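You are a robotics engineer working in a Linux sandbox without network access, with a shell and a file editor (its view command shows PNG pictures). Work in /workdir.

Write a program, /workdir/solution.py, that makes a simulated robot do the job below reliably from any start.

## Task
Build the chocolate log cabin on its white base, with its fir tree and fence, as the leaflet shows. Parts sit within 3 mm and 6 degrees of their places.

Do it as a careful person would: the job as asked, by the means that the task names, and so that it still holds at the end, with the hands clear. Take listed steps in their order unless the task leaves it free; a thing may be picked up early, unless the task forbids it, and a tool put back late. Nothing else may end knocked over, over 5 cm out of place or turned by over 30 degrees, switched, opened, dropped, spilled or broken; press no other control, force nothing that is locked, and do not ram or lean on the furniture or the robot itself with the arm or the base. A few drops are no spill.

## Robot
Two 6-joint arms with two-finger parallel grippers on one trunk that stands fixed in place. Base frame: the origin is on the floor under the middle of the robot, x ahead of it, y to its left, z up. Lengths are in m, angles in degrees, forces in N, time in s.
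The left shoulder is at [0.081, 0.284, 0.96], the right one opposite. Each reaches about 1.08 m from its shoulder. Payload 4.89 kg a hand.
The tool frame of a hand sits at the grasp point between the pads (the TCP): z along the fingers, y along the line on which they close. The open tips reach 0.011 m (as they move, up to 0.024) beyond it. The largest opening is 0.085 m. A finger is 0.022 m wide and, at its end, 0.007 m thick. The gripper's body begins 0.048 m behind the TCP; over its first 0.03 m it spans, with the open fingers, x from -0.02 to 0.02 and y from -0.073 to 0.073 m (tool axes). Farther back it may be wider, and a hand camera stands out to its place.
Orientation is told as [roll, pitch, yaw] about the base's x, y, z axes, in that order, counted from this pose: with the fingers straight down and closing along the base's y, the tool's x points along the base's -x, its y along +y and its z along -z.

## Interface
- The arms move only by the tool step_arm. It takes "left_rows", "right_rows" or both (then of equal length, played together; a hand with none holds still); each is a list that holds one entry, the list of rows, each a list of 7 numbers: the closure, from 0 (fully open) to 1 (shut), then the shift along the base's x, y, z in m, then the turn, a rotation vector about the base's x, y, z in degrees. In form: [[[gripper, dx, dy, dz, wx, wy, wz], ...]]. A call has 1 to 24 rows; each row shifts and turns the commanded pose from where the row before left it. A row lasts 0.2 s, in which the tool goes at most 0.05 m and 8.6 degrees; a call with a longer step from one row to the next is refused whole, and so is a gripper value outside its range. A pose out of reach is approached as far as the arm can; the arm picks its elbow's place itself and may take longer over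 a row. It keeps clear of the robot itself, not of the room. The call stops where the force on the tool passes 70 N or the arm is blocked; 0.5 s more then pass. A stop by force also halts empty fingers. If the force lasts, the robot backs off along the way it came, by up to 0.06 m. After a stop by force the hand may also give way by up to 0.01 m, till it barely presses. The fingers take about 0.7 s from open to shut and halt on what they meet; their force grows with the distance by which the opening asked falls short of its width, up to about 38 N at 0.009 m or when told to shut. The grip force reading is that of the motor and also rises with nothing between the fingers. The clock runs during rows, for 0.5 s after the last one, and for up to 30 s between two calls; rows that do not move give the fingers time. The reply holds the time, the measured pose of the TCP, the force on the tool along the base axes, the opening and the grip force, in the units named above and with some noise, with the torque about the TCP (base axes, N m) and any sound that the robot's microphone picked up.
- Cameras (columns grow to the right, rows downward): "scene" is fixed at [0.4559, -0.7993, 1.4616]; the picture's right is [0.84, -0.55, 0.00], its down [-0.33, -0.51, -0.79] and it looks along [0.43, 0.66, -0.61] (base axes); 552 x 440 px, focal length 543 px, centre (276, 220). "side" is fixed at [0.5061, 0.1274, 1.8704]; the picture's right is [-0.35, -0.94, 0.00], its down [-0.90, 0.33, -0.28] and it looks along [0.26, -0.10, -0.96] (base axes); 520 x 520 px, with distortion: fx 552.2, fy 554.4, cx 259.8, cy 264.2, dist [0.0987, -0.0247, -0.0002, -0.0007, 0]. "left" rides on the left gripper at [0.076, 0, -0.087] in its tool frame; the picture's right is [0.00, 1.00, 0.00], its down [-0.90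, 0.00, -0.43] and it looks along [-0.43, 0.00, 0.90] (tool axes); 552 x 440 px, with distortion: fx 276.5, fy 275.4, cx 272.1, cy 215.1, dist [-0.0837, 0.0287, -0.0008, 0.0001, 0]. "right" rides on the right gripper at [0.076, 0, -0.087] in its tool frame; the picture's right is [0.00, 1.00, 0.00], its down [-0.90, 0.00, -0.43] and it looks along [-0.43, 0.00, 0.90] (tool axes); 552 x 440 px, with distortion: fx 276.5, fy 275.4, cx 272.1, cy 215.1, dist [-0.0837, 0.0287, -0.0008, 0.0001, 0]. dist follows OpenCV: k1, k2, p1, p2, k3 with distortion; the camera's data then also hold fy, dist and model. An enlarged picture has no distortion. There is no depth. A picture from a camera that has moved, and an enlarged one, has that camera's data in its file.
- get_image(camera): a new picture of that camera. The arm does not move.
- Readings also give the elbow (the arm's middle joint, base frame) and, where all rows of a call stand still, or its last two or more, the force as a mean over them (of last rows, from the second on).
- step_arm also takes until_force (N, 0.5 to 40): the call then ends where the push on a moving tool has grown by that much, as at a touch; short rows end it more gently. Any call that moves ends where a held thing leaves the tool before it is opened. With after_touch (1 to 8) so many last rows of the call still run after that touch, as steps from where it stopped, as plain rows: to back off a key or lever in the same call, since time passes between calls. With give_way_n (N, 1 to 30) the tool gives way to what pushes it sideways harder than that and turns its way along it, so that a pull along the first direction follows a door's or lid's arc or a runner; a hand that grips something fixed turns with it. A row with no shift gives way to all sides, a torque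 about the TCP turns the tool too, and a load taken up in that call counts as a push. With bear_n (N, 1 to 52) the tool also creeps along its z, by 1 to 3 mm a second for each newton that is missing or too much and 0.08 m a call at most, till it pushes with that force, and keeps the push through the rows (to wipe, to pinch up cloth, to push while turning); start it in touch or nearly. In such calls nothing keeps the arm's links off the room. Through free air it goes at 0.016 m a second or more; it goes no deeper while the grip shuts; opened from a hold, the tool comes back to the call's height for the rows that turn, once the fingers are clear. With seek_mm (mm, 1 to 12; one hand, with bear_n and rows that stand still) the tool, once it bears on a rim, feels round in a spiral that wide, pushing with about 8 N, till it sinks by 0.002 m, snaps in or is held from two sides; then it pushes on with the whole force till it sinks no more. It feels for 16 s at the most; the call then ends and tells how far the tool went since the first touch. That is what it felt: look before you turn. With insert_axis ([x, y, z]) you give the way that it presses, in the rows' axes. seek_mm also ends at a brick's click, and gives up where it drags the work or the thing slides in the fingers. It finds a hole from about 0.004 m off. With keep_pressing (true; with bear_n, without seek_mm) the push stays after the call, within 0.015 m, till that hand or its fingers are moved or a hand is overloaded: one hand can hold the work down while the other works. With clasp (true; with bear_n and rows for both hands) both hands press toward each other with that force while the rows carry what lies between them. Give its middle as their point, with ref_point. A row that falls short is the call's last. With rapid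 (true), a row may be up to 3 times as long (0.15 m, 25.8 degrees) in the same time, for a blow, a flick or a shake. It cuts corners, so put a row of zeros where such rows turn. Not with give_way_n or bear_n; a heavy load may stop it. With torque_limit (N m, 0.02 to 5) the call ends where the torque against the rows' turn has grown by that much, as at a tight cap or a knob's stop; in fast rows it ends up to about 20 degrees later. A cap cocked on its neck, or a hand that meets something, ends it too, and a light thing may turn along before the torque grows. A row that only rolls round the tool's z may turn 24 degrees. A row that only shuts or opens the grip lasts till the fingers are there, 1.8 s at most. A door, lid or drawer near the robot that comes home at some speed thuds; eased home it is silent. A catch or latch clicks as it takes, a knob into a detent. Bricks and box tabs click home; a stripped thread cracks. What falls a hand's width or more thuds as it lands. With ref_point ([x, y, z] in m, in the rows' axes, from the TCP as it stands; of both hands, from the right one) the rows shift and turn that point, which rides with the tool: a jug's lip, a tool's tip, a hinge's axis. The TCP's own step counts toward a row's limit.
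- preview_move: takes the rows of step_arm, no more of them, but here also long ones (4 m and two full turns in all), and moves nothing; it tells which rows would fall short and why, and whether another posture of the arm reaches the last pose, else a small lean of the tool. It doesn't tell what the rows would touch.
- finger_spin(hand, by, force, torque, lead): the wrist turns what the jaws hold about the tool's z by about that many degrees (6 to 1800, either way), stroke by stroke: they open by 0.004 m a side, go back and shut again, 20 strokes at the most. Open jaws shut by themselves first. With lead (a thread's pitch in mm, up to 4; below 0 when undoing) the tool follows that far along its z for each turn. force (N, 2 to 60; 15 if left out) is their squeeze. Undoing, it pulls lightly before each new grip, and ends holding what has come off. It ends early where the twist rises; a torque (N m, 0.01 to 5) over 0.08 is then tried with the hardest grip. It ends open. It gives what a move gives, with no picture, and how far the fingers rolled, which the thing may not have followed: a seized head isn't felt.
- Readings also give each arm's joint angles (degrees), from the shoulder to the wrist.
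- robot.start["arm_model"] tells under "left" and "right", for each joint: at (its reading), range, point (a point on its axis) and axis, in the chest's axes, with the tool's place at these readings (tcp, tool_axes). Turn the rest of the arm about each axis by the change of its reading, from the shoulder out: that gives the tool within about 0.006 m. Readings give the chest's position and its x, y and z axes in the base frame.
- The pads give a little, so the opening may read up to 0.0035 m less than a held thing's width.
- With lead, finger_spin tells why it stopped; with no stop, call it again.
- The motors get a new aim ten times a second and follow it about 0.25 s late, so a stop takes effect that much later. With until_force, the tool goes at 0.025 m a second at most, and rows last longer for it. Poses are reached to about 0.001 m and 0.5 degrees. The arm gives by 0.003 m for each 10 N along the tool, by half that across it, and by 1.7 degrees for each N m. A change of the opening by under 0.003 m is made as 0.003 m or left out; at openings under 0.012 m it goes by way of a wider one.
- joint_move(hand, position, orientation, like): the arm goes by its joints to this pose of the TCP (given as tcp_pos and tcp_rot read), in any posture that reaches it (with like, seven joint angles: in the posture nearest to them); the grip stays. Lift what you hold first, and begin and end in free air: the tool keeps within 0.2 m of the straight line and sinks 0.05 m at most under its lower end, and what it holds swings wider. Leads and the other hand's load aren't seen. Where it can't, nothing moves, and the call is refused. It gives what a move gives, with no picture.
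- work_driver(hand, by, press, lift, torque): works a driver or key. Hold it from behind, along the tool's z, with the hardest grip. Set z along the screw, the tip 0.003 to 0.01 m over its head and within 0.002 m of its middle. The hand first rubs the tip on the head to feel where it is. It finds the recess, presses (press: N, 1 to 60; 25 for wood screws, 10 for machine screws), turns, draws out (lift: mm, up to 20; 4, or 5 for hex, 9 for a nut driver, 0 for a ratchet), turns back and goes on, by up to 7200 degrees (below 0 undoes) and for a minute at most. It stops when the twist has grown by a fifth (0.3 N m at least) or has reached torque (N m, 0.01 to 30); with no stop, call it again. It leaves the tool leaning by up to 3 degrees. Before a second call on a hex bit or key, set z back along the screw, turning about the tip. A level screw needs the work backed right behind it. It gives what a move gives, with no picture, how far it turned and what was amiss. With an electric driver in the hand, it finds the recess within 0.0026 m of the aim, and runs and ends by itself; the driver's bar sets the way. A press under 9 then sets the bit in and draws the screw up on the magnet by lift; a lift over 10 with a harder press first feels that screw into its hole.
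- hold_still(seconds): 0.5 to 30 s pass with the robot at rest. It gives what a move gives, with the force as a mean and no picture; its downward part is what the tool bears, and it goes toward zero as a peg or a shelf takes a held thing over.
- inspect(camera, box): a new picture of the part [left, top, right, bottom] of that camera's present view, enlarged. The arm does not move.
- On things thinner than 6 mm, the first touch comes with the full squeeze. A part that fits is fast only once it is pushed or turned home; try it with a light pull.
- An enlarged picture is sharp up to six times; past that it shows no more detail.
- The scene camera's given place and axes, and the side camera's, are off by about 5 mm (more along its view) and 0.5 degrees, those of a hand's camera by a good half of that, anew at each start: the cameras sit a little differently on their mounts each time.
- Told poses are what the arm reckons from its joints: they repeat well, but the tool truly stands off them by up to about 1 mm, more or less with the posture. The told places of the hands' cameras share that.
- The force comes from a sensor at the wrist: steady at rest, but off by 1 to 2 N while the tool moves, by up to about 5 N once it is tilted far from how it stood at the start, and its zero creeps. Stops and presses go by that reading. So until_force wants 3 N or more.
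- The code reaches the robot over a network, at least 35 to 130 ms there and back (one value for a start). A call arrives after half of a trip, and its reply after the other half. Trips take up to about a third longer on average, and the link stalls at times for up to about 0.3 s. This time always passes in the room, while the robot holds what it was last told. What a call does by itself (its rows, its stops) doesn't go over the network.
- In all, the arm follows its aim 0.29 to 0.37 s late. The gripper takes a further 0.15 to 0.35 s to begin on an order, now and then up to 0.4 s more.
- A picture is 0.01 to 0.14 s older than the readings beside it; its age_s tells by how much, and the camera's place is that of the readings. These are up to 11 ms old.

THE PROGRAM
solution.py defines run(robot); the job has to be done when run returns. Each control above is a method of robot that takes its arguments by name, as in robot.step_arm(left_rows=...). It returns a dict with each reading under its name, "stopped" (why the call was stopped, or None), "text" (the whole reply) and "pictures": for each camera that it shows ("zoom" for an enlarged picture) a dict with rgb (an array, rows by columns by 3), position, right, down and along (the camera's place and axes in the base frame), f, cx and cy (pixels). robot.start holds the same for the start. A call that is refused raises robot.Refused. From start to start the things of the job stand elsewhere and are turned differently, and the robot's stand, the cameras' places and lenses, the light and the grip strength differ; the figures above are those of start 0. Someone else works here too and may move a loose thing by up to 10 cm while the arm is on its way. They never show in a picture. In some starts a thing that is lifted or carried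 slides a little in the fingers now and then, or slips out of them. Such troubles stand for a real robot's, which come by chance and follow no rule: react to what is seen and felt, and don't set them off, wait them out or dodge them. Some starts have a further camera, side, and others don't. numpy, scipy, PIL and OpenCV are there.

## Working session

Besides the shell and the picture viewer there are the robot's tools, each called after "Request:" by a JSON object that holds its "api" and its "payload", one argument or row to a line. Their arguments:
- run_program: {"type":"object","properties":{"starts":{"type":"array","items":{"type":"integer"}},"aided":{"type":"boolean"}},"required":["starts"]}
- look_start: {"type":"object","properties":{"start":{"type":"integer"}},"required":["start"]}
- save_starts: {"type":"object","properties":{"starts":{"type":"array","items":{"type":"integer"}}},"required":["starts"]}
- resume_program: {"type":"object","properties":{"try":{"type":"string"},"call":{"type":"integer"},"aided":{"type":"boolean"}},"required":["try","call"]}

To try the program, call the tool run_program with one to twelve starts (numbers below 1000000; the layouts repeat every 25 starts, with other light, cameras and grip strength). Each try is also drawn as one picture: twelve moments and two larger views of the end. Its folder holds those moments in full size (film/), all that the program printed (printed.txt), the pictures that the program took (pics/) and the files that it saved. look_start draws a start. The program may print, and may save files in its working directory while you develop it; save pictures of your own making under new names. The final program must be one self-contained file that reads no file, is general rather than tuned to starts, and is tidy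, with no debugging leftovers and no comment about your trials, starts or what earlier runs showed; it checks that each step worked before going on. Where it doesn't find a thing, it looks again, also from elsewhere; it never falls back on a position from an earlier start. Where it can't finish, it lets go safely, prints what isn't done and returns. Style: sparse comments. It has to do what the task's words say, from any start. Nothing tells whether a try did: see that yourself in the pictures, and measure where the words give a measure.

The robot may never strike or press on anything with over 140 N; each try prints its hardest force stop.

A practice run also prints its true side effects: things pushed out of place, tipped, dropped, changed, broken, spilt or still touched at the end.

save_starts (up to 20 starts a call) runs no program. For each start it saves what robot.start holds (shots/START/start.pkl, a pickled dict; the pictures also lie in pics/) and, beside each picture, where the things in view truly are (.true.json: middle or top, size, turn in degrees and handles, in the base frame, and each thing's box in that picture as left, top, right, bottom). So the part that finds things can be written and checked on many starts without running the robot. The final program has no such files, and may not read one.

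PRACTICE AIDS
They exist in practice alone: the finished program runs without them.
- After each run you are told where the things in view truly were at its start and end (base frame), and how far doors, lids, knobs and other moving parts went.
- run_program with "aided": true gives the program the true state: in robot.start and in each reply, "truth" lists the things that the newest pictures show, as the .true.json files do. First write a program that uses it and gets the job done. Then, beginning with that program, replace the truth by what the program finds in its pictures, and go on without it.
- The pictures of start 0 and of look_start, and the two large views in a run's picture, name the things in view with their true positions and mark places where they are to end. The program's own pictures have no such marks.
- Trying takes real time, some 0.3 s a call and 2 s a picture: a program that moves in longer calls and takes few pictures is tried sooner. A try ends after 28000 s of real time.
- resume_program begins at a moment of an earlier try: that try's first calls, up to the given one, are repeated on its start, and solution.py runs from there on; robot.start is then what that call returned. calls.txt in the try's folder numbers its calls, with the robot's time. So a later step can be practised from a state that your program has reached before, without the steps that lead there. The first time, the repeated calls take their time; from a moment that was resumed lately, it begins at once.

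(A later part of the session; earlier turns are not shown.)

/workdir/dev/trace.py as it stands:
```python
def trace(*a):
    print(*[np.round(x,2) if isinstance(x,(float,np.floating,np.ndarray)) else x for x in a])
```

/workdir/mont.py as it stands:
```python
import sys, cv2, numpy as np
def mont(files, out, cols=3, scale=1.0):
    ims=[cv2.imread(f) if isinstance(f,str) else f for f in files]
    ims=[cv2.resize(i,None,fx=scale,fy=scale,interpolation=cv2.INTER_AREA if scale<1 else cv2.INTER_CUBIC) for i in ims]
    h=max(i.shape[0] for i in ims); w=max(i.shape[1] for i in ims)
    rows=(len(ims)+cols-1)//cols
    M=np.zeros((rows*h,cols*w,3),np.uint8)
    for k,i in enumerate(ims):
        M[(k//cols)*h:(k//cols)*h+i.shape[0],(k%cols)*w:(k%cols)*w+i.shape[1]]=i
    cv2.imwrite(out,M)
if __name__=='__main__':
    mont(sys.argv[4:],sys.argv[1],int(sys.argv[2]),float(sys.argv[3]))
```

View /workdir/tmp/a.png

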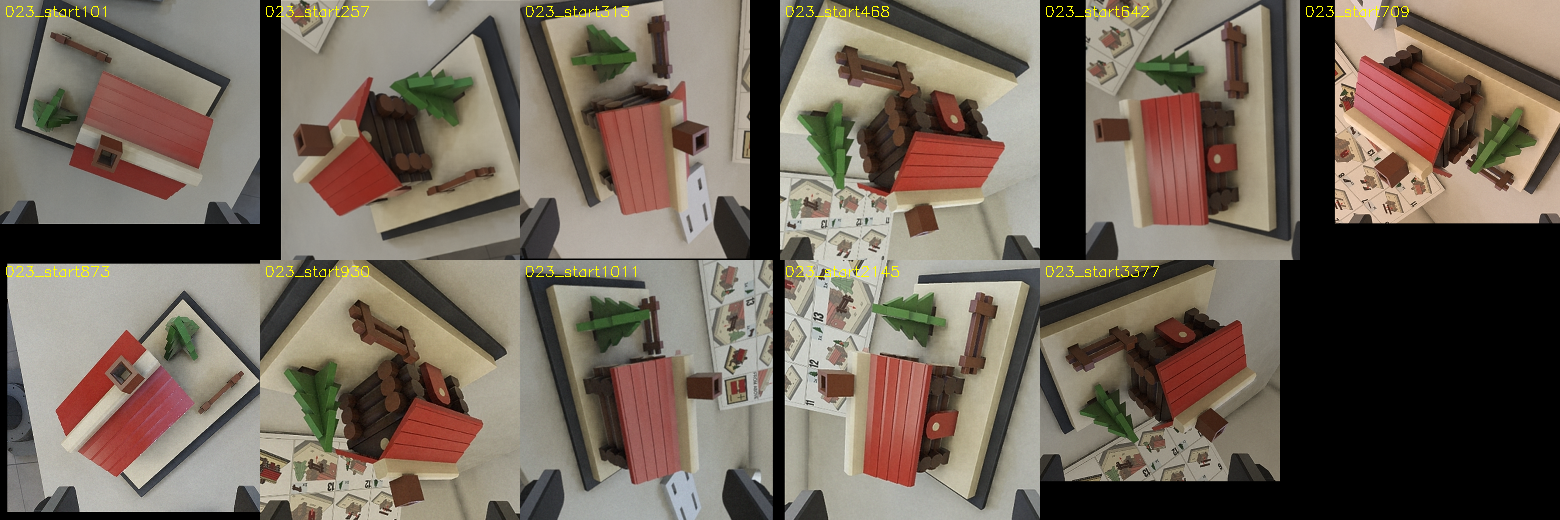

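```bash
cd /workdir && cat src/g_build.py
```

```text
# ---------------------------------------------------------------- the job

TILES = {"right": [(0.72, -0.58), (0.97, -0.58), (0.97, -0.3), (0.97, -0.03), (0.72, -0.03), (0.72, -0.3)],
         "left": [(0.72, 0.5), (0.99, 0.5), (0.99, 0.24), (0.72, 0.24)]}
SLIDES = np.arange(-2, 38, 0.5) * MM
NUDGES = (0, 0), (0, 0), (0, 0), (1, 1), (-1, -1), (1, -1), (-1, 1)
MOST_TRIES = 14


class GiveUp(Exception):
    pass


class Setback(Exception):
    """Things aren't as believed around the spot that this carries."""


class Builder:
    def __init__(self, robot):
        self.arms = [Arm(robot, name) for name in HANDS]
        self.scene = Scene()
        self.fallen, self.dragged, self.searched = set(), set(), []
        self.slants = itertools.cycle((0, 12, 6))

    # moving about

    def other(self, arm):
        return self.arms[arm is self.arms[0]]

    def travel(self, arm, goal):
        other = self.other(arm)
        return (other.parked or self.go(other, other.home)) and self.go(arm, goal)

    def go(self, arm, goal):
        other = self.other(arm)
        also = [] if other.parked else other.body(other.pose, other.opening) + ([other.held] if other.load else [])
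        for _ in range(2):
            way = self.scene.route(arm, goal, also, 0.016, arm.sag) or self.scene.route(arm, goal, also, 2 * MM)
            if way and self.carry(arm, way):
                return True
            trace("  NOT ARRIVED", bool(way), twist(inv(goal) @ arm.pose) / UNITS, arm.force)
            self.lift(arm, 0.02)
        return False

    def carry(self, arm, poses, **options):
        """Follows the poses and makes sure that what the hand held is still in it."""
        arrived = arm.follow(poses, **options)
        if arm.load and not arm.keeps_hold():
            trace("  SLIPPED", arm.held.middle / MM, arm.opening, arm.grip_force)
            self.lose_track(arm)
        return arrived

    def lose_track(self, arm):
        lost, arm.load = arm.held, None
        self.fallen.add(lost.kind)
        raise Setback(lost.middle)

    def lift(self, arm, height):
        self.carry(arm, arm.column(arm.aim, max(height, 0))[1:], pace=0.008 if arm.load else 0.015)

    # looking

    def sweep(self):
        """Views of the whole table, each time at another slant."""
        views, extra = [], next(self.slants)
        for arm in self.arms:
            for x, y in TILES[arm.name]:
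                slant = turn("y", -extra - 18 * (x > 0.9)) @ turn("x", (-extra - 15 * (abs(y) > 0.4)) * arm.side)
                pose, points = arm.facing(shift(x, y, TABLE) @ slant, 0.42), box(span(x, 0.38), span(y, 0.42), [TABLE])
                views += [(arm, view) for view in self.look(arm, [pose], np.array(points))]
        return views

    def look(self, arm, poses, points):
        views = []
        for T in poses:
            if self.travel(arm, T):
                if arm.closure and not arm.load:
                    arm.open_to(FULL_OPENING)
                views.append(arm.picture(points))
        return views

    def look_around(self, points, distance, count, arm=None):
        arm = arm or nearest_arm(self.arms, points.mean(0))
        return self.look(arm, self.scene.viewpoints(arm, points.mean(0), distance, count), points)

    def calibrate(self, arm):
        base = self.scene.base
        base_views, finger_views = self.look_around(base.bounds(0.015), 0.29, 7, arm), []
        if not self.travel(arm, arm.facing(shift(0.8, arm.shoulder[1], TABLE), 0.36)):
            return False
        for opening in 85, 42:
            arm.open_to(opening)
            view = arm.picture(Thing(pad_shape(opening), arm.pose).bounds(5 * MM))
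            view.blockers = []
            finger_views.append((view, arm.pose, arm.opening))
        pose = arm.calibrate(base_views, base.pose, finger_views)
        if pose is not None:
            base.pose, self.scene.table = pose, pose[2, 3]
        return pose is not None

    def survey(self):
        scene, waiting = self.scene, self.arms[::-1]
        for _ in range(4):
            seen = self.sweep()
            views = [view for _, view in seen]
            for shape in BASE, LEAFLET:
                scene.find_fixture(shape, views)
            while BASE in scene.fixtures and waiting and self.calibrate(waiting[0]):
                waiting.pop(0)
            if not waiting:
                for arm, view in seen:
                    view.pose = view.told @ arm.mount
                for shape in LEAFLET, RACK:
                    scene.find_fixture(shape, views)
                scene.find_parts(views)
                scene.note_ground()
                return
        raise GiveUp("the base was not found")

    def examine(self, spot, reach):
        low, high = spot[:2] - reach, spot[:2] + reach
        views = self.look_around(np.array(box(*zip(low, high), [TABLE + 0.04])), 0.32, 5)
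        self.scene.revise(views, (low - 0.03, high + 0.03), self.fallen)

    def review(self, spot):
        """Looks at the surroundings of a spot, and over the whole table if a part is still missing."""
        scene = self.scene
        for arm in self.arms:
            if arm.aim[2, 3] < TABLE + 0.2:
                self.lift(arm, 0.04)
        self.examine(spot, 0.15)
        if scene.missing():
            trace("SEARCH", [kind.name for kind in scene.missing()])
            views = [view for _, view in self.sweep()]
            scene.revise(views, WORK_AREA, self.fallen)
            self.fallen |= set(scene.missing())
            fresh = (lead for lead in scene.leads(views, spot)
                     if scene.missing() and all(np.linalg.norm(lead - old) > 0.04 for old in self.searched))
            for lead in itertools.islice(fresh, 4):
                trace("LEAD", lead / MM)
                self.searched.append(lead)
                self.examine(lead, 0.08)
        if scene.missing():
            scene.vain_searches += 1
        else:
            self.searched = []

    def study(self, part):
        """Settles from close by which way a part lies."""
        views = self.look_around(part.bounds(0.02), 0.27, 3)
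        slack = TUMBLED if part.kind in self.fallen else LYING
        found = [self.scene.judge(views, part.kind, T, slack, 4 * MM, part)
                 for T in (part.pose, *part.kind.doubles(part.pose))]
        merit, seen = max(found, key=lambda entry: entry[0])
        trace("  study", part.kind.name, np.array([f[0] * 100 for f in found]), seen.middle / MM, seen.pose[2, :3])
        if merit < self.scene.convincing - 0.05:
            self.scene.loose.remove(part)
            raise Setback(part.middle)
        part.pose = by_its_peg(views, seen.pose) if part.kind is ROOF else seen.pose
        part.doubtful = False

    # taking and leaving

    def refit(self, arm, part, reach, least):
        """Makes sure that a part is still there, and corrects its pose if the view is a good one."""
        merit, seen = self.scene.judge([arm.picture(part.bounds(0.015))], *part, reach=reach, but=part)
        trace("  refit", merit, twist(inv(part.pose) @ seen.pose) / UNITS)
        if merit > 0.38:
            part.pose = seen.pose
        elif merit < least + 25 * gap(seen.pose, part.pose)[0]:
            self.scene.loose.remove(part)
            raise Setback(part.middle)

    def grip(self, move, sighted=True):
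        """Shuts the fingers on the part of a move; returns its pose in the hand."""
        arm, part, grasps = move.arm, move.part, grasps_of(move.part.kind)
        grasp, width = grasps.poses[move.grasp], grasps.widths[move.grasp]

        def tool():
            return swivel(part.pose @ grasp, apply(part.pose, grasps.spots[move.grasp]), move.skew)

        if not self.travel(arm, arm.column(tool(), HOVER)[-1]):
            raise Setback(part.middle)
        arm.open_to(pick_opening(width, move.skew))
        if sighted:
            self.refit(arm, part, 6 * MM, 0.27)
        arm.follow(arm.column(tool(), HOVER)[::-1], pace=0.02, until_force=5)
        trace("  down", twist(inv(tool()) @ arm.pose) / UNITS, arm.force)
        if gap(arm.pose, tool())[0] > 3 * MM:
            raise Setback(part.middle)
        if sighted:
            self.refit(arm, part, 3 * MM, 0.1)
        arm.settle(tool(), 0.6 * MM)
        arm.open_to(width - SQUEEZE)
        off = twist(inv(grasp) @ inv(part.pose) @ arm.pose) * [1, 0, 1, 0, 1, 0] * (move.skew == 0)
        trace("  shut", arm.opening - width, arm.grip_force, arm.force, off / UNITS)
        if not arm.pinches(width):
            arm.open_to(pick_opening(width, move.skew))
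            raise Setback(part.middle)
        return inv(grasp @ motion(off))

    def take(self, move):
        arm = move.arm
        arm.load = Thing(move.part.kind, self.grip(move))
        arm.load_width = arm.opening
        self.scene.loose.remove(move.part)
        self.lift(arm, 0.025)

    def sight_load(self, arm):
        """Notes how far the held part has slid down; False if the hand's camera shows that it has moved otherwise."""
        (kind, T), view = arm.held, arm.picture(arm.held.bounds(0.012), bare=True)
        scores = np.array([edge_match(view, kind, raised(T, -slide), T[2, :3]) for slide in SLIDES])
        slide = SLIDES[scores.argmax()]
        trace("  load", slide / MM, scores.max(), scores[abs(SLIDES - slide) > 3 * MM].max(), arm.opening)
        if abs(slide) < 1.2 * MM:
            return scores.max() > 0.25
        if scores.max() < max(0.4, scores[abs(SLIDES - slide) > 3 * MM].max() + 0.12) or not 0 < slide < 9.2 * MM:
            return False
        arm.load.pose = inv(arm.pose) @ raised(T, -slide)
        return True

    def measure_load(self, arm):
        """Shows the held part to the other hand's camera to find how it sits in the fingers; False if that fails."""
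        viewer, views = self.other(arm), []
        stage, poses = showing(self.scene, arm, viewer)
        for T in poses if poses and self.travel(arm, stage) else []:
            if self.go(viewer, T):
                views.append(viewer.picture(apply(arm.pose, box((-0.07, 0.07), [0], (-0.02, 0.1)))))
        knuckles = Thing(Shape([box((-15, 15), span(0, arm.opening + 20), (-40, 0))]), arm.pose)
        pads = Fit(views, pad_shape(arm.opening), arm.pose, (1, 1, 1, 0.05, 0.05, 0.05), 3 * MM, [arm.held, knuckles])
        trace("  pads", pads.score, pads.count, twist(inv(arm.pose) @ pads.pose)[:3] / MM)
        for view in views:
            view.blockers.append(arm.hand)
            if pads.score > 0.25:
                view.pose = arm.pose @ inv(pads.pose) @ view.pose
        tips = arm.pose @ at(z=17)
        slips = ([turn("y", pitch) @ at(z=down) for pitch in range(-150, 151, 15) for down in range(0, 36, 7)]
                 + [at(x, 0, z) for x in range(-36, 37, 9) for z in (-9, 0, 9)])
        guesses = [tips @ slip @ inv(tips) @ arm.held.pose for slip in slips]
        fit = best_fit(views, arm.load.kind, guesses, (6, 0.2, 6, 0.1, 10, 0.1), 7 * MM, about=tips)
        trace("  MEASURE", fit.score, fit.count, twist(inv(tips) @ fit.pose @ inv(arm.held.pose) @ tips) / UNITS)
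        found = fit.score > (0.16 if max(np.divide(gap(fit.pose, arm.held.pose), TOLERANCE)) < 1 else 0.22)
        if found:
            arm.load.pose = inv(arm.pose) @ fit.pose
        return found

    def hand_over(self, move):
        """Passes the held part to the other hand; False if the first one still has it."""
        giver, taker, grasps = move.arm, move.then.arm, grasps_of(move.part.kind)
        grasp, width = grasps.poses[move.then.grasp], grasps.widths[move.then.grasp]
        known = self.sight_load(giver) or self.measure_load(giver)
        if not (known and self.travel(giver, move.goal @ inv(giver.load.pose)) and self.sight_load(giver)):
            return False
        tool = giver.held.pose @ grasp
        taker.open_to(pick_opening(width, 0))
        if not self.go(taker, tool @ shift(z=-BACK_OFF)):
            return False
        if taker.follow([tool], pace=0.02, until_force=5):
            taker.open_to(width - SQUEEZE)
        trace("  HANDOVER", twist(inv(tool) @ taker.pose) / UNITS, taker.opening - width, taker.force)
        if taker.pinches(width):
            taker.load, taker.load_width = Thing(move.part.kind, inv(grasp)), taker.opening
            giver.load = None
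        free = giver if taker.load else taker
        free.open_to(pick_opening(giver.opening if taker.load else width, 0))
        free.follow([free.aim @ shift(z=-BACK_OFF)], pace=0.01)
        return free is giver

    def lower(self, arm, goal, early):
        """Lowers the held part onto its goal; returns how far above that it came to rest."""
        tool, free = goal @ inv(arm.load.pose), arm.force[2]
        trace("  above", twist(inv(goal) @ arm.held.pose) / UNITS, arm.force)
        self.carry(arm, [raised(tool, early or -2.5 * MM)], pace=0.003, until_force=4 + 2 * (arm.load.kind in IN_RACK))
        trace("  touch", twist(inv(goal) @ arm.held.pose) / UNITS, arm.force)
        height = arm.pose[2, 3] - tool[2, 3]
        if arm.force[2] - free > 3:
            arm.follow([raised(arm.pose, 0.8 * MM)])
        return height

    def let_go(self, arm):
        arm.open_to(arm.opening + RELEASE_GAP)
        arm.load = None
        self.lift(arm, HOVER)

    def deliver(self, move):
        """Leaves the held part at the goal of a move; False, and still holding it, if it wouldn't go there."""
        arm, scene, kind = move.arm, self.scene, move.part.kind
        step = next((s for s in scene.steps_left()
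                     if STEPS[s][0] is kind and kind.miss(move.goal, scene.place(s))[0] < MM), None)
        touched = [t for t in scene.fixtures.values() if Thing(kind, move.goal).clearance([t], 0.01) < 3 * MM]
        fixture = next(iter(touched), None) if step is None else scene.base
        local = inv(fixture.pose) @ move.goal if fixture else None
        entry, glide = (TRUNK * MM, 0 if fixture else 4 * MM) if step is None else (kind.entry, kind.glide)

        def goal():
            return fixture.pose @ local if fixture else move.goal

        def above(height):
            return arm.drawn_in(raised(goal() @ inv(arm.load.pose), entry + height))

        def feasible():
            low, high = (raised(goal() @ inv(arm.load.pose), height) for height in (move.early, entry + 2 * MM))
            return (min(map(arm.spare_reach, (low, high))) > 2 * MM
                    and scene.room(arm, low, arm.opening + RELEASE_GAP, MM) > -MM)

        def approach():
            return feasible() and self.travel(arm, above(0.015 + arm.sag))

        for attempt, nudge in enumerate(NUDGES):
            if not (attempt or approach()):
                return False
            if not self.sight_load(arm) or attempt == 2:
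                if not (self.measure_load(arm) and approach()):
                    return False
                self.sight_load(arm)
            if fixture and not scene.refit_fixture(fixture, [arm.picture(fixture.bounds(5 * MM))]):
                scene.find_fixture(fixture.kind, self.look_around(fixture.bounds(0.1), 0.42, 3, arm))
                if not approach():
                    return False
                continue
            if (feasible() and arm.settle(at(*nudge) @ above(2 * MM))
                    and self.lower(arm, at(*nudge) @ goal(), move.early) < glide + 2 * MM):
                self.let_go(arm)
                if step is None:
                    scene.loose.append(Thing(kind, goal(), lean(goal()) > 10))
                else:
                    self.check_seat(arm, step)
                return True
            self.lift(arm, above(0.02)[2, 3] - arm.aim[2, 3])
        return False

    def check_seat(self, arm, step):
        scene = self.scene
        scene.vain_searches = 0
        part = scene.built[step] = Thing(STEPS[step][0], scene.place(step))
        views = [arm.picture(part.bounds(0.012)), arm.picture(scene.base.bounds(5 * MM))]
        if not (scene.refit_fixture(scene.base, views) and scene.sits(views[:1], step, part)):
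            raise Setback(part.middle)

    def put_aside(self, move):
        arm, poses = move.arm, grasps_of(move.part.kind).poses
        grasp = np.argmin((((arm.load.pose @ poses - np.eye(4)) * [1, 1, 1, 50]) ** 2).sum((1, 2)))
        holds = Holds(self.scene, arm, move.part, move.part.pose, False, among=[grasp])
        aside = best_detour(self.scene, *[[(0, holds, grasp)]] * 2)
        if not (aside and self.deliver(aside)):
            self.lay_down(arm)

    def lay_down(self, arm):
        """Leaves the held part on bare table, however it hangs in the fingers."""
        spots, costs = bare_spots(self.scene, None)
        costs += 8 * np.linalg.norm(spots - [0.75, 0, TABLE], axis=1) - 50 * np.minimum(self.scene.inland(spots), 0.12)
        poses = (shift(*spots[n] + 0.17 * UP) @ DOWN for n in ranked(costs))
        any(self.travel(arm, T) for T in itertools.islice((T for T in poses if self.scene.roomy(arm, T)), 3))
        trace("  LAY DOWN", arm.pose[:3, 3] / MM)
        self.carry(arm, [raised(arm.aim, self.scene.table + 0.028 - arm.aim[2, 3])], pace=0.005, until_force=4)
        self.fallen.add(arm.load.kind)
        self.let_go(arm)
        raise Setback(arm.pose[:3, 3])

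    def transfer(self, move):
        trace("MOVE", move.part.kind.name, move.arm.name, move.cost, move.skew, move.early / MM, move.part.middle / MM, "to", move.goal[:3, 3] / MM, move.goal[2, :3], lean(move.goal @ grasps_of(move.part.kind).poses[move.grasp]), grasps_of(move.part.kind).widths[move.grasp])
        self.take(move)
        if move.then and not self.hand_over(move):
            self.lay_down(move.arm)
        move = move.then or move
        if not self.deliver(move):
            self.put_aside(move)
            raise Setback(move.goal[:3, 3])

    # bringing things into reach

    def slide(self, fixture, handle, ways):
        """Drags a fixture one of the ways, or first takes a part out of that way; False if neither can be done."""
        scene = self.scene
        way, blockers = next(iter(ways), (None, None))
        if way is None:
            return False
        if blockers:
            move = into_the_open(scene, self.arms, blockers[0], blockers[0].kind.rests[0])
            if move:
                self.transfer(move)
            return bool(move)
        around = Scene()
        around.loose = scene.things(fixture)
        holds = [Holds(around, arm, handle, handle.pose, True) for arm in self.arms]
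        move = best_move(holds, holds)
        if not move:
            return False
        self.grip(move, sighted=handle in scene.loose)
        start = move.arm.pose
        move.arm.follow([shift(*way) @ move.arm.aim], pace=0.004, until_force=30)
        trace("DRAGGED", way / MM, move.arm.force)
        for thing in [thing for thing in scene.things() if thing.clearance([fixture], MM) < 0]:
            thing.pose = move.arm.pose @ inv(start) @ thing.pose
        self.dragged.add(fixture)
        move.arm.follow([move.arm.pose])
        self.let_go(move.arm)
        self.review(fixture.middle)
        return True

    def dislodge(self, part):
        """Gets a part out of an awkward place by any grasp, or else by bearing on it; False if neither can be done."""
        scene, takes = self.scene, [Holds(self.scene, arm, part, part.pose, True) for arm in self.arms]
        move = not part.upright and best_move(takes, takes)
        if move:
            trace("LIFT OUT", part.kind.name)
            self.take(move)
            self.lay_down(move.arm)
        slotted = part.clearance(scene.fixtures.values(), MM) < -3 * MM
        arm, tool, way = not slotted and best_drag(scene, self.arms, part) or (None,) * 3
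        if not (arm and self.travel(arm, arm.column(tool, HOVER)[-1])):
            return False
        arm.open_to(0)
        arm.follow(arm.column(raised(tool, 6 * MM), HOVER)[::-1], pace=0.02, until_force=4)
        arm.follow([raised(arm.aim, -0.015)], pace=0.003, until_force=4)
        trace("DRAW OUT", part.kind.name, way / MM, twist(inv(tool) @ arm.pose) / UNITS, arm.force)
        arm.follow([shift(*way) @ arm.aim], pace=0.003, bear_n=6)
        trace("  drawn", (arm.pose - tool)[:3, 3] / MM, arm.force)
        arm.aim = arm.pose
        scene.loose.remove(part)
        self.fallen.add(part.kind)
        self.review(part.middle + way)
        return True

    def draw_base_nearer(self):
        scene, doubt = self.scene, np.array([4 * MM, 0, 0])
        if len(scene.built) > 2 or can_finish(scene, self.arms, doubt):
            return False
        sill = Thing(SHORT_LOG, scene.base.pose @ at(CABIN[0] + HALF_LONG, CABIN[1], SLAB, 90) @ SHORT_LOG.rests[0])
        ways = ways_nearer(scene, self.arms, scene.base, (0.025, 0.035, 0.045, 0.07, 0.1))
        return self.slide(scene.base, sill, (way for way in ways if can_finish(scene, self.arms, way[0] + 2 * doubt)))

    def draw_rack_nearer(self):
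        rack = self.scene.fixtures.get(RACK)
        if not rack or rack in self.dragged:
            return False
        fences = [part for part in self.scene.loose if part.kind is FENCE and part.clearance([rack], MM) < 0]
        ways = sorted(ways_nearer(self.scene, self.arms, rack, (0.042, 0.032, 0.022)), key=lambda way: len(way[1]))
        return bool(fences) and self.slide(rack, fences[0], ways)

    # the whole

    def advance(self, step, tries):
        scene, kind = self.scene, STEPS[step][0]
        if self.draw_base_nearer():
            return
        parts = [part for part in scene.loose if part.kind is kind]
        if not parts:
            if scene.vain_searches > 4:
                raise GiveUp(f"no {kind.name} was found")
            raise Setback(scene.base.middle)
        in_the_way = [part for part in parts if part.clearance([scene.base, *scene.built.values()], 0.01) < 3 * MM]
        for part in parts:
            if part.doubtful:
                self.study(part)
        move = (in_the_way and plan(scene, self.arms, in_the_way, scene.place(step), 11 * tries)
                or plan(scene, self.arms, parts, scene.place(step), 11 * tries))
        if move:
            self.transfer(move)
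        elif not (any(map(self.dislodge, parts)) or kind in IN_RACK and self.draw_rack_nearer()):
            raise GiveUp(f"no arm can bring the {kind.name} to its place")

    def build(self):
        scene, tries = self.scene, collections.Counter()
        self.survey()
        while scene.steps_left():
            step = scene.steps_left()[0]
            tries[step] += 1
            if tries[step] > MOST_TRIES:
                raise GiveUp(f"the {STEPS[step][0].name} would not go to its place")
            try:
                self.advance(step, tries[step])
            except Setback as setback:
                trace("SETBACK", setback.args[0] / MM)
                self.review(*setback.args)
            if not scene.steps_left():
                self.review(scene.base.middle)

    def withdraw(self):
        for arm in sorted(self.arms, key=lambda arm: arm.load is None):
            if arm.load:
                with contextlib.suppress(Setback):
                    self.lay_down(arm)
            self.go(arm, arm.home)


def run(robot):
    builder = Builder(robot)
    try:
        builder.build()
    except (GiveUp, robot.Refused) as reason:
        left = collections.Counter(STEPS[step][0].name for step in builder.scene.steps_left())
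        print(f"Not finished: {reason}.")
        print("Not in place:", ", ".join(f"{count} x {name}" for name, count in left.items()))
    builder.withdraw()
```

```bash
cd /workdir && cat src/e_scene.py
```

```text
# ---------------------------------------------------------------- what is on the table

WORK_AREA = (0.52, -0.85), (1.25, 0.8)
TOLERANCE = 3 * MM, 6


@dataclasses.dataclass(eq=False)
class Thing:
    kind: Shape
    pose: np.ndarray
    doubtful: bool = False

    def __iter__(self):
        return iter((self.kind, self.pose))

    @property
    def middle(self):
        return apply(self.pose, self.kind.middle)

    @property
    def bottom(self):
        return apply(self.pose, self.kind.corners)[:, 2].min()

    @property
    def upright(self):
        return max((self.pose @ S)[2, 2] for S in self.kind.symmetries) > 0.985

    def bounds(self, margin):
        return apply(self.pose, box(*zip(self.kind.low - margin, self.kind.high + margin)))

    def clearance(self, others, limit):
        """The distance to the nearest of the others, up to a limit; negative if one overlaps."""
        middle = self.middle
        for other in others:
            if limit > -4 * MM and np.linalg.norm(other.middle - middle) < self.kind.radius + other.kind.radius + limit:
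                between = inv(other.pose) @ self.pose
                limit = other.kind.nearest(apply(between, self.kind.outline), limit)
                limit = self.kind.nearest(apply(inv(between), other.kind.outline), limit)
        return limit


def dots(x, y, z):
    return np.array(box(x, y, [z]), float) * MM


def dotted_rim(x, y, z):
    return np.vstack([dots(np.linspace(-x, x, 12), (-y, y), z), dots((-x, x), np.linspace(-y, y, 8), z)])


def fixture_probes(shape, racked):
    """Points of the base, the rack with these kinds or the leaflet that look dark, and points that look light."""
    if shape is BASE:
        sills = dots((13, -77), (16, -28, -14, 2, 30, 46, 60), 32)
        return (np.vstack([sills, dotted_rim(124, 84, 6)]),
                np.vstack([dotted_rim(106, 68, SLAB), dotted_rim(140, 100, 0)]))
    if shape is RACK:
        return (np.vstack([apply(IN_RACK[kind], kind.dark_points[::3]) for kind in racked]),
                np.vstack([surroundings(apply(IN_RACK[kind], kind.corners))[::2] for kind in racked]))
    drawings = dots((35, 50, 123, 138), (-162, -180, -144, -81, 0, 81, 162), 2)
    paper = [dots((-40, -15, 10, 90), np.linspace(-200, 200, 10), 2), dots((45, 133), np.linspace(-283, 283, 8), 2)]
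    return apply(turn("y", -60), drawings), apply(turn("y", -60), np.vstack(paper))


class Scene:
    def __init__(self):
        self.table = TABLE
        self.fixtures, self.loose, self.built, self.hunches = {}, [], {}, []
        self.ground = np.zeros((0, 2))
        self.vain_searches = 0

    @property
    def convincing(self):
        """The merit from which a part counts as seen."""
        return 0.5 - 0.03 * min(self.vain_searches, 3)

    @property
    def base(self):
        return self.fixtures[BASE]

    def place(self, step):
        return self.base.pose @ STEPS[step][1]

    def steps_left(self):
        return [step for step in range(len(STEPS)) if step not in self.built]

    def things(self, *but):
        return [t for t in (*reversed(self.built.values()), *self.loose, *self.fixtures.values()) if t not in but]

    def dark_things(self, *but):
        return [Thing(TRIM, t.pose) if t.kind is BASE else t for t in self.things(*but) if t.kind is not RACK]

    def missing(self):
        kit = collections.Counter(kind for kind, _ in STEPS)
        return kit - collections.Counter(t.kind for t in self.things())

    def note_ground(self):
        """Whatever lies between things that stand on the table is table, too."""
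        corners = np.vstack([self.ground] + [apply(T, kind.corners)[:, :2] for kind, T in self.things()])
        self.ground = corners[ConvexHull(corners).vertices]

    def elbow_room(self, arm):
        """How far out to its side an arm may swing: no further than it needs for the things seen there."""
        return (ELBOW_ROOM - arm.side * self.ground[:, 1]).max(initial=arm.leeway)

    def inland(self, points):
        borders = ConvexHull(self.ground).equations
        return -(points[:, :2] @ borders[:, :2].T + borders[:, 2]).max(1)

    def find_fixture(self, shape, views):
        racked = [STEPS[step][0] for step in self.steps_left() if STEPS[step][0] in IN_RACK] or IN_RACK
        darkness, (dark, light) = Darkness(views, WORK_AREA, self.table), fixture_probes(shape, racked)
        level = shift(z=self.table)
        anywhere = np.minimum(darkness.blobs(self.table + dark[0, 2]), 1)
        matches = darkness.matches(apply(level, dark), apply(level, light), anywhere, 3, 4)
        guesses = [guess for T in matches for guess in scattered(T @ level, 10)]
        if guesses:
            fit = best_fit(views, shape, guesses, LYING, 8 * MM)
            trace("fixture", fit.score, fit.count, twist(fit.pose) / UNITS, len(guesses))
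            if fit.score > (0.15 if shape is LEAFLET else 0.25):
                self.put_fixture(shape, fit.pose)

    def put_fixture(self, shape, T):
        fixture = self.fixtures.setdefault(shape, Thing(shape, T))
        fixture.pose = shift(*T[:3, 3]) @ turn("z", heading(T[:, 0]))
        for step, part in self.built.items():
            part.pose = self.place(step)

    def refit_fixture(self, fixture, views, slack=(1.5, 1.5, 0.4, 0.05, 0.05, 0.5), reach=3 * MM):
        fit = Fit(views, *fixture, slack, reach, self.things(fixture))
        trace("  fixture", fit.score, fit.count, twist(inv(fixture.pose) @ fit.pose) / UNITS)
        found = fit.score > (0.4 if fixture.kind is BASE else 0.3)
        if found:
            self.put_fixture(fixture.kind, fit.pose)
        return found

    def judge(self, views, kind, guess, slack=LYING, reach=6 * MM, but=None):
        """How well the views bear out a part near a guess (0 to 1), and the part as fitted."""
        others, middle = self.things(but), apply(guess, kind.middle)
        others = [t for t in others if np.linalg.norm(t.middle - middle) < t.kind.radius + 0.15]
        worth = [v.shows(apply(guess, kind.dark_points), others).mean() ** 3 * v.scale(middle) for v in views]
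        views = [views[k] for k in np.argsort(worth)[::-1][:3] if worth[k] > 0.3 * max(worth)]

        def appraise(T):
            fit = Fit(views, kind, T, slack, reach, others)
            if fit.count < 25:
                return -1.0, 0.0, T
            alone = [(v, Fit([v], kind, fit.pose, ONE_VIEW, 2.4 * MM, others)) for v in views]
            marks = [(f.score, np.subtract(*contrast(v, kind, f.pose, self.dark_things(but))),
                      edge_match(v, kind, f.pose, (1, 0, 0))) for v, f in alone]
            sharp, dark, ends = np.average(marks, 0, [f.count + 1 for _, f in alone])
            return sharp + dark + ends - 8 * gap(fit.pose, guess)[0], (sharp + dark) / 2, fit.pose

        _, merit, pose = first = appraise(guess)
        further = [appraise(pose @ shift(x)) for x in (-reach, reach) if merit > 0.3]
        _, merit, pose = max([first, *further], key=lambda entry: entry[0])
        return merit, Thing(kind, pose, kind is ROOF)

    def sits(self, views, step, part):
        """Whether a part is at the place of a step; None where the views can't tell."""
        others, place = self.things(part), self.place(step)
        views = [view for view in views if view.shows(apply(place, part.kind.dark_points), others).mean() > 0.4]
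        if not views:
            return None
        near, far = (Fit(views, part.kind, place, slack, reach, others)
                     for slack, reach in ((np.divide(SEATED, 4), 2 * MM), (SEATED, 5 * MM)))
        filled = np.mean([contrast(view, part.kind, near.pose)[0] for view in views])
        seen = far if far.score > near.score + 0.06 else near
        miss = max(np.divide(part.kind.miss(seen.pose, place), TOLERANCE))
        trace("  sits", step, np.array([near.score, far.score, filled, miss]), len(views), near.count, twist(inv(place) @ far.pose) / UNITS)
        if near.score < 0.21 or near.score + filled < 0.85 or miss > 1.1:
            return False
        return near.score > 0.25 and near.score + filled > 0.97 and miss < 0.9 or None

    def find_parts(self, views, area=WORK_AREA, fallen=()):
        """Adds those of the missing parts that the views show; the `fallen` kinds may lie any way."""
        if RACK in self.fixtures:
            self.accept([self.judge(views, kind, self.fixtures[RACK].pose @ T)
                         for kind, T in IN_RACK.items() if self.missing()[kind]], 0.52)
        count, found = len(self.loose), []
        while self.missing():
            found = [self.judge(views, *guess) for guess in self.guesses(views, area, fallen)]
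            if not any(self.accept(found, least) for least in (0.62, 0.54, 0.4)):
                break
        self.hunches = [part for merit, part in sorted(found, key=lambda entry: -entry[0]) if merit > 0.3]
        for part in self.loose[count:]:
            part.doubtful |= part.kind in fallen
            if self.judge(views, *part, but=part)[0] < self.convincing:
                trace("  dismissed", part.kind.name)
                self.loose.remove(part)
                self.hunches.insert(0, part)

    def guesses(self, views, area, fallen):
        darkness = Darkness(views, area, self.table, self.dark_things())
        blobs = darkness.blobs(self.table + 7 * MM)
        for kind in self.missing():
            for rest in kind.rests if kind in fallen else kind.rests[:1]:
                rest = raised(rest, self.table)
                dark, around = apply(rest, kind.dark_points), surroundings(apply(rest, kind.corners))
                for T in darkness.matches(dark, around, blobs, 6, 2, kind.period(rest)):
                    if Thing(kind, T @ rest).clearance(self.things(), MM) > -4 * MM:
                        yield kind, T @ rest, LYING
        lost = [kind for kind in self.missing() if kind in fallen]
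        if lost and area is not WORK_AREA:
            tinted = Darkness(views, area, self.table, self.dark_things(), tinted=True)
            field = tinted.evidence(self.things())
            for kind, seeds in itertools.product(lost, tinted.clumps(field, 3)):
                unlike = []
                for T in tinted.tumbled(field, seeds, kind.dark_points, 120):
                    if len(unlike) < 14 and all(np.dot(kind.miss(T, other), (3 / MM, 1)) > 25 for other in unlike):
                        unlike.append(T)
                        yield kind, T, TUMBLED

    def leads(self, views, spot):
        """Spots among the things that are dark for no known reason, the likeliest for a part lost at a spot first."""
        leads = [part.middle[:2] for part in self.hunches[:2]]
        for tinted, least in (True, 0.75), (False, 0.5):
            darkness = Darkness(views, WORK_AREA, self.table, self.dark_things(), tinted)
            labels, count = ndimage.label(np.minimum(darkness.layer(2), darkness.layer(4)) > least)
            patches = [darkness.low[:2] + np.argwhere(labels == n + 1) * darkness.cell for n in range(count)]
            patches = [patch for patch in patches if len(patch) > 8 and self.inland(patch).max() > -0.15]
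            patches.sort(key=lambda patch: np.linalg.norm(patch.mean(0) - spot[:2]) + 4 / len(patch))
            leads += [patch.mean(0) for patch in patches]
        return leads

    def accept(self, found, least):
        count = len(self.loose)
        for merit, thing in sorted(found, key=lambda entry: 0.02 * (lean(entry[1].pose) > 10) - entry[0]):
            if merit > least and self.missing()[thing.kind] and thing.clearance(self.dark_things(), MM) > -2.5 * MM:
                self.loose.append(thing)
                trace("found", thing.kind.name, merit, thing.middle / MM, heading(thing.pose[:, 0]), thing.pose[2, :3])
        return self.loose[count:]

    def revise(self, views, area, fallen):
        """Brings what the views show up to date."""
        def showing(thing):
            return [view for view in views if view.shows(apply(thing.pose, thing.kind.corners)).mean() > 0.85]

        for fixture in filter(showing, self.fixtures.values()):
            if fixture.kind is not LEAFLET and not self.refit_fixture(fixture, views, LYING, 6 * MM):
                self.find_fixture(fixture.kind, views)
        for part in list(filter(showing, self.loose)):
            if (part.middle[:2] != np.clip(part.middle[:2], *area)).any():
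                continue
            merit, seen = self.judge(views, *part, but=part)
            if merit > self.convincing:
                part.pose = seen.pose
            elif merit < 0.3 or part.kind.miss(seen.pose, part.pose)[0] > 3 * MM:
                trace("  gone", part.kind.name, merit, part.middle / MM)
                self.loose.remove(part)
        for step in self.steps_left()[:1]:
            part = Thing(STEPS[step][0], self.place(step))
            if self.missing()[part.kind] and len(showing(part)) > 2 and self.sits(showing(part), step, part):
                self.built[step] = part
        if RACK not in self.fixtures:
            self.find_fixture(RACK, views)
        self.find_parts(views, area, fallen)
        for step, part in sorted(self.built.items(), reverse=True):
            if area is WORK_AREA or self.missing():
                break
            if not self.pinned(step) and len(showing(part)) > 2 and self.sits(showing(part), step, part) is False:
                fallen.add(self.built.pop(step).kind)
                self.accept([self.judge(views, *part, TUMBLED)], 0.5)
                self.find_parts(views, area, fallen)
        self.note_ground()

    def pinned(self, step):
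        """Whether a later part lies on the part of this step."""
        kind, T = self.built[step]
        later = [part for other, part in self.built.items() if other > step]
        return kind is not ROOF and Thing(kind, raised(T, 4 * MM)).clearance(later, MM) < -MM

    def room(self, arm, T, opening, limit, but=None, also=()):
        """The distance of the hand and its forearm from the table and the things on it, up to a limit."""
        hand, others = Thing(gripper_shape(round(opening))[0], T), [*also, *self.things(but), arm.keep_out]
        limit = hand.clearance(others, min(limit, apply(T, hand.kind.corners)[:, 2].min() - self.table + 3 * MM))
        if limit > 0:
            links = arm.joints(arm.posture(T))[1]
            limit = min(limit, links[:, 2].min() - self.table - LINK_RADIUS,
                        self.elbow_room(arm) + (arm.side * links[:, 1]).min() - LINK_RADIUS)
            for kind, pose in others:
                limit = kind.nearest(apply(inv(pose), links), limit + LINK_RADIUS) - LINK_RADIUS
        return limit

    def roomy(self, arm, T, also=()):
        return arm.spare_reach(T) > 0.01 and self.room(arm, T, FULL_OPENING, 0.03, also=also) > 0.025

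    def route(self, arm, goal, also, margin, sag=0.0):
        """A way to the goal that passes just high enough over everything, even if the load slides down by `sag`."""
        def clear(T):
            loads = [Thing(arm.load.kind, raised(T @ arm.load.pose, -down)) for down in {0, sag} if arm.load]
            return (all(t.clearance(self.things(), min(margin, t.bottom - self.table)) > 0.9 * margin for t in loads)
                    and self.room(arm, T, arm.opening, margin, also=also) > 0.9 * margin)

        for level in min(arm.aim[2, 3], goal[2, 3]) + np.arange(0, 0.26, 0.02):
            up, down = (arm.column(T, max(level - T[2, 3], 0)) for T in (arm.aim, goal))
            across = arm.between(up[-1], down[-1])
            if all(map(clear, up[-1:] + across)):
                return up[1:] + up[1:][-1:] + across + down[1:][-1:] + down[-2::-1]
        return None

    def viewpoints(self, arm, point, distance, count):
        """Up to `count` unlike poses in which the hand's camera looks down on a point."""
        toward = shift(*point) @ turn("z", heading(point - arm.shoulder))
        poses = [arm.facing(toward @ turn("y", -tilt) @ turn("x", aside) @ turn("z", yaw), distance)
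                 for tilt in (0, 15, 30, 45) for aside in (0, -20, 20) for yaw in (0, -40, 40, -80, 80, -120, 120)]
        poses = [T for T in poses if T[2, 3] > self.table + 0.11 and self.roomy(arm, T)]
        chosen = poses[:1]
        while len(chosen) < min(count, len(poses)):
            chosen.append(max(poses, key=lambda T: min(np.dot(gap(T, C), (400, 1)) for C in chosen)))
        return sorted(chosen, key=lambda T: arm.posture(T)[5] * -np.sign(arm.posture(arm.aim)[5]))
```

```bash
cd /workdir && cat dev/util.py | head -80; cat > tmp/m524.py <<'E'
import cv2, numpy as np, sys
ids=[int(a) for a in sys.argv[2:]]
ims=[]
for i in ids:
    im=cv2.imread(f'runs/{sys.argv[1]}/pics/{i:03d}_zoom.png')
    s=380/max(im.shape[:2]); im=cv2.resize(im,None,fx=s,fy=s,interpolation=cv2.INTER_AREA)
    c=np.zeros((380,380,3),np.uint8); c[:im.shape[0],:im.shape[1]]=im
    cv2.putText(c,str(i),(5,20),0,0.6,(0,255,255),1); ims.append(c)
while len(ims)%4: ims.append(np.zeros_like(ims[0]))
cv2.imwrite('tmp/a.png',np.vstack([np.hstack(ims[k:k+4]) for k in range(0,len(ims),4)]))
E
python tmp/m524.py 023_start524 387 389 391 393 395 397 399 401 404 406 408 410
```

```text
import pickle,sys,glob
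sys.path.insert(0,'/workdir')
for _f in sorted(glob.glob('/workdir/src/*.py')): exec(compile(open(_f).read(),_f,'exec'))
from mont import mont
exec(open("/workdir/dev/trace.py").read())
np.set_printoptions(precision=2,suppress=True,linewidth=200)
def overlay(view,things,k=1,others=()):
    im=cv2.resize(view.rgb[...,::-1].copy(),None,fx=k,fy=k,interpolation=cv2.INTER_CUBIC)
    for shape,T in things:
        e=Edges(view,shape,T,1e-3,others)
        if not e.count: continue
        t=e.match(T,.25e-3)[1]
        for p,w in zip(e.pixels,t):
            cv2.circle(im,tuple((((p+.5)*k-.5)*8).round().astype(int)),8,(0,255,0) if w>.25 else (255,0,255),-1,cv2.LINE_AA,3)
    return im
def ortho(view,T,xr,yr,res=8,grid=5,gain=1):
    "plane z=0 of T; x right, y up; mm"
    xs=np.arange(xr[0],xr[1],1/res); ys=np.arange(yr[1],yr[0],-1/res)
    X,Y=np.meshgrid(xs,ys); P=apply(T,np.stack([X,Y,0*X],-1)*MM); uv=view.project(P).astype(np.float32)
    im=cv2.remap(view.rgb[...,::-1].copy(),uv[...,0],uv[...,1],cv2.INTER_CUBIC)
    im=(255*(im/255.)**(1/gain)).astype(np.uint8)
    if grid:
        for x in range(int(np.ceil(xr[0]/grid))*grid,int(xr[1]),grid):
            for y in range(int(np.ceil(yr[0]/grid))*grid,int(yr[1]),grid):
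                cv2.drawMarker(im,(round((x-xr[0])*res),round((yr[1]-y)*res)),(255,255,0),cv2.MARKER_CROSS,7 if x%(2*grid)==0 and y%(2*grid)==0 else 2)
            if x%(2*grid)==0: cv2.putText(im,str(x),(round((x-xr[0])*res)-10,12),0,.4,(255,0,0))
        for y in range(int(np.ceil(yr[0]/grid/2))*grid*2,int(yr[1]),2*grid): cv2.putText(im,str(y),(0,round((yr[1]-y)*res)+4),0,.4,(255,0,0))
    return im
from scipy.spatial import cKDTree
def parfit(build,par,views,poses,fixed=(),reaches=(3,3,2,2,1.2,1.2,.8,.6,.6,.6),slack=(20,20,20,20,20,20),psig=2.,shared=False,verbose=True):
    par=dict(par); names=[k for k in par if k not in fixed]; poses=list(poses); g0=list(poses); p0=dict(par)
    prior=np.diag(1/(np.array(slack)*np.repeat([MM,DEG],3))**2)
    for reach in reaches:
        S=build(**par); D=[]
        for k in names:
            S2=build(**{**par,k:par[k]+.01}); d,i=cKDTree(S2.points).query(S.points)
            D.append(np.where(d[:,None]<5e-5,(S2.points[i]-S.points)/.01,0))
        D=np.array(D); tree=cKDTree(S.points); n=len(names); N=n+6*(1 if shared else len(views))
        H=np.zeros((N,N)); b=np.zeros(N); H[:n,:n]=np.eye(n)/psig**2; b[:n]=[-(par[k]-p0[k])/psig**2 for k in names]; sc=[]
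        for vi,(v,T) in enumerate(zip(views,poses)):
            o=n+(0 if shared else 6*vi)
            if not shared or vi==0: H[o:o+6,o:o+6]+=prior; b[o:o+6]-=prior@twist(inv(g0[vi])@T)
            e=Edges(v,S,T,reach*MM)
            if not e.count: continue
            miss,tr,sg=e.match(T,reach*MM*.4); Jp=e.jacobian(T); idx=tree.query(e.points)[1]
            J=np.zeros((e.count,N)); J[:,o:o+6]=Jp; J[:,:n]=(D[:,idx]*Jp[None,:,:3]).sum(2).T
            W=J.T*(tr/sg**2); H+=W@J; b+=W@miss; sc.append(tr.mean())
        x=np.linalg.solve(H,b)
        for i,k in enumerate(names): par[k]+=x[i]
        for vi in range(len(views)):
            o=n+(0 if shared else 6*vi); poses[vi]=poses[vi]@motion(x[o:o+6])
    sd=np.sqrt(np.diag(np.linalg.inv(H)))
    if verbose: print(', '.join(f'{k}={par[k]:.2f}({sd[i]:.2f})' for i,k in enumerate(names)),'score',np.round(sc,2))
    return par,poses
def octagon(w=18,f=7.46,h=None,cut=None):
    h=h or w
    return mirrored([(f/2,h/2),(w/2,h/2-(w-f)/2),(w/2,-h/2+(w-f)/2),(f/2,-h/2)])
def logsolids(L,c,nw,nd,w=18,f=7.46,ch=0):
    a=w/2; k=f/2; z=a-nd
    y=a-(z-k) if z>k else a
    core=mirrored([(y,z),(a,min(k,z)),(a,-min(k,z)),(y,-z)])
    o=octagon(w,f)
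    return [bar(core,span(0,L)),bar(o,(-L/2,-c-nw/2)),bar(o,(-c+nw/2,c-nw/2)),bar(o,(c+nw/2,L/2))]
def placed(solids,T):
    return [apply(T,np.array(s)*MM)/MM for s in solids]
SIX=np.repeat([MM,DEG],3)
def base0():
    s=[box(span(0,260),span(0,180),(0,8)),box(span(0,232),span(0,152),(1,24))]
    for x in (-77,13): s+=placed(logsolids(102.4,32,20.8,5),shift(x*MM,16*MM,30*MM)@turn('z',90))
    return Shape(s,rim(span(-32,31.6),span(-31,9.6),24)+rim(span(76,31.6),span(34,9.6),24)+rim(span(42,11.6),span(-52,9.6),24)+rim(span(90,11.6),span(-52,9.6),24))
def handeye(views,fits,B,verbose=True):
    obs=[]
    for v,f in zip(views,fits):
        C=np.linalg.inv(f.info)+np.diag((np.array([.3,.3,.3,.05,.05,.05])*SIX)**2)
        obs.append((v.told,inv(v.pose)@f.pose,np.linalg.cholesky(np.linalg.inv(C)).T))
    def res(x,raw=False):
        X=motion(x[:6]*SIX); Bx=B@motion(x[6:]*SIX)
        if raw: return np.array([twist(inv(Bx)@t@X@o)/SIX for t,o,W in obs])
        return np.concatenate([W@twist(inv(Bx)@t@X@o) for t,o,W in obs]+[x[:6]/[3,3,3,.4,.4,.4],x[6:]/[30,30,1,.05,.05,10]])
    r=least_squares(res,np.zeros(12)); x=r.x[ WARN:0@0.008] global loadsave.cpp:275 findDecoder imread_('runs/023_start524/pics/387_zoom.png'): can't open/read file: check file path/integrity
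Traceback (most recent call last):
  File "/workdir/tmp/m524.py", line 6, in <module>
    s=380/max(im.shape[:2]); im=cv2.resize(im,None,fx=s,fy=s,interpolation=cv2.INTER_AREA)
              ^^^^^^^^
AttributeError: 'NoneType' object has no attribute 'shape'
```

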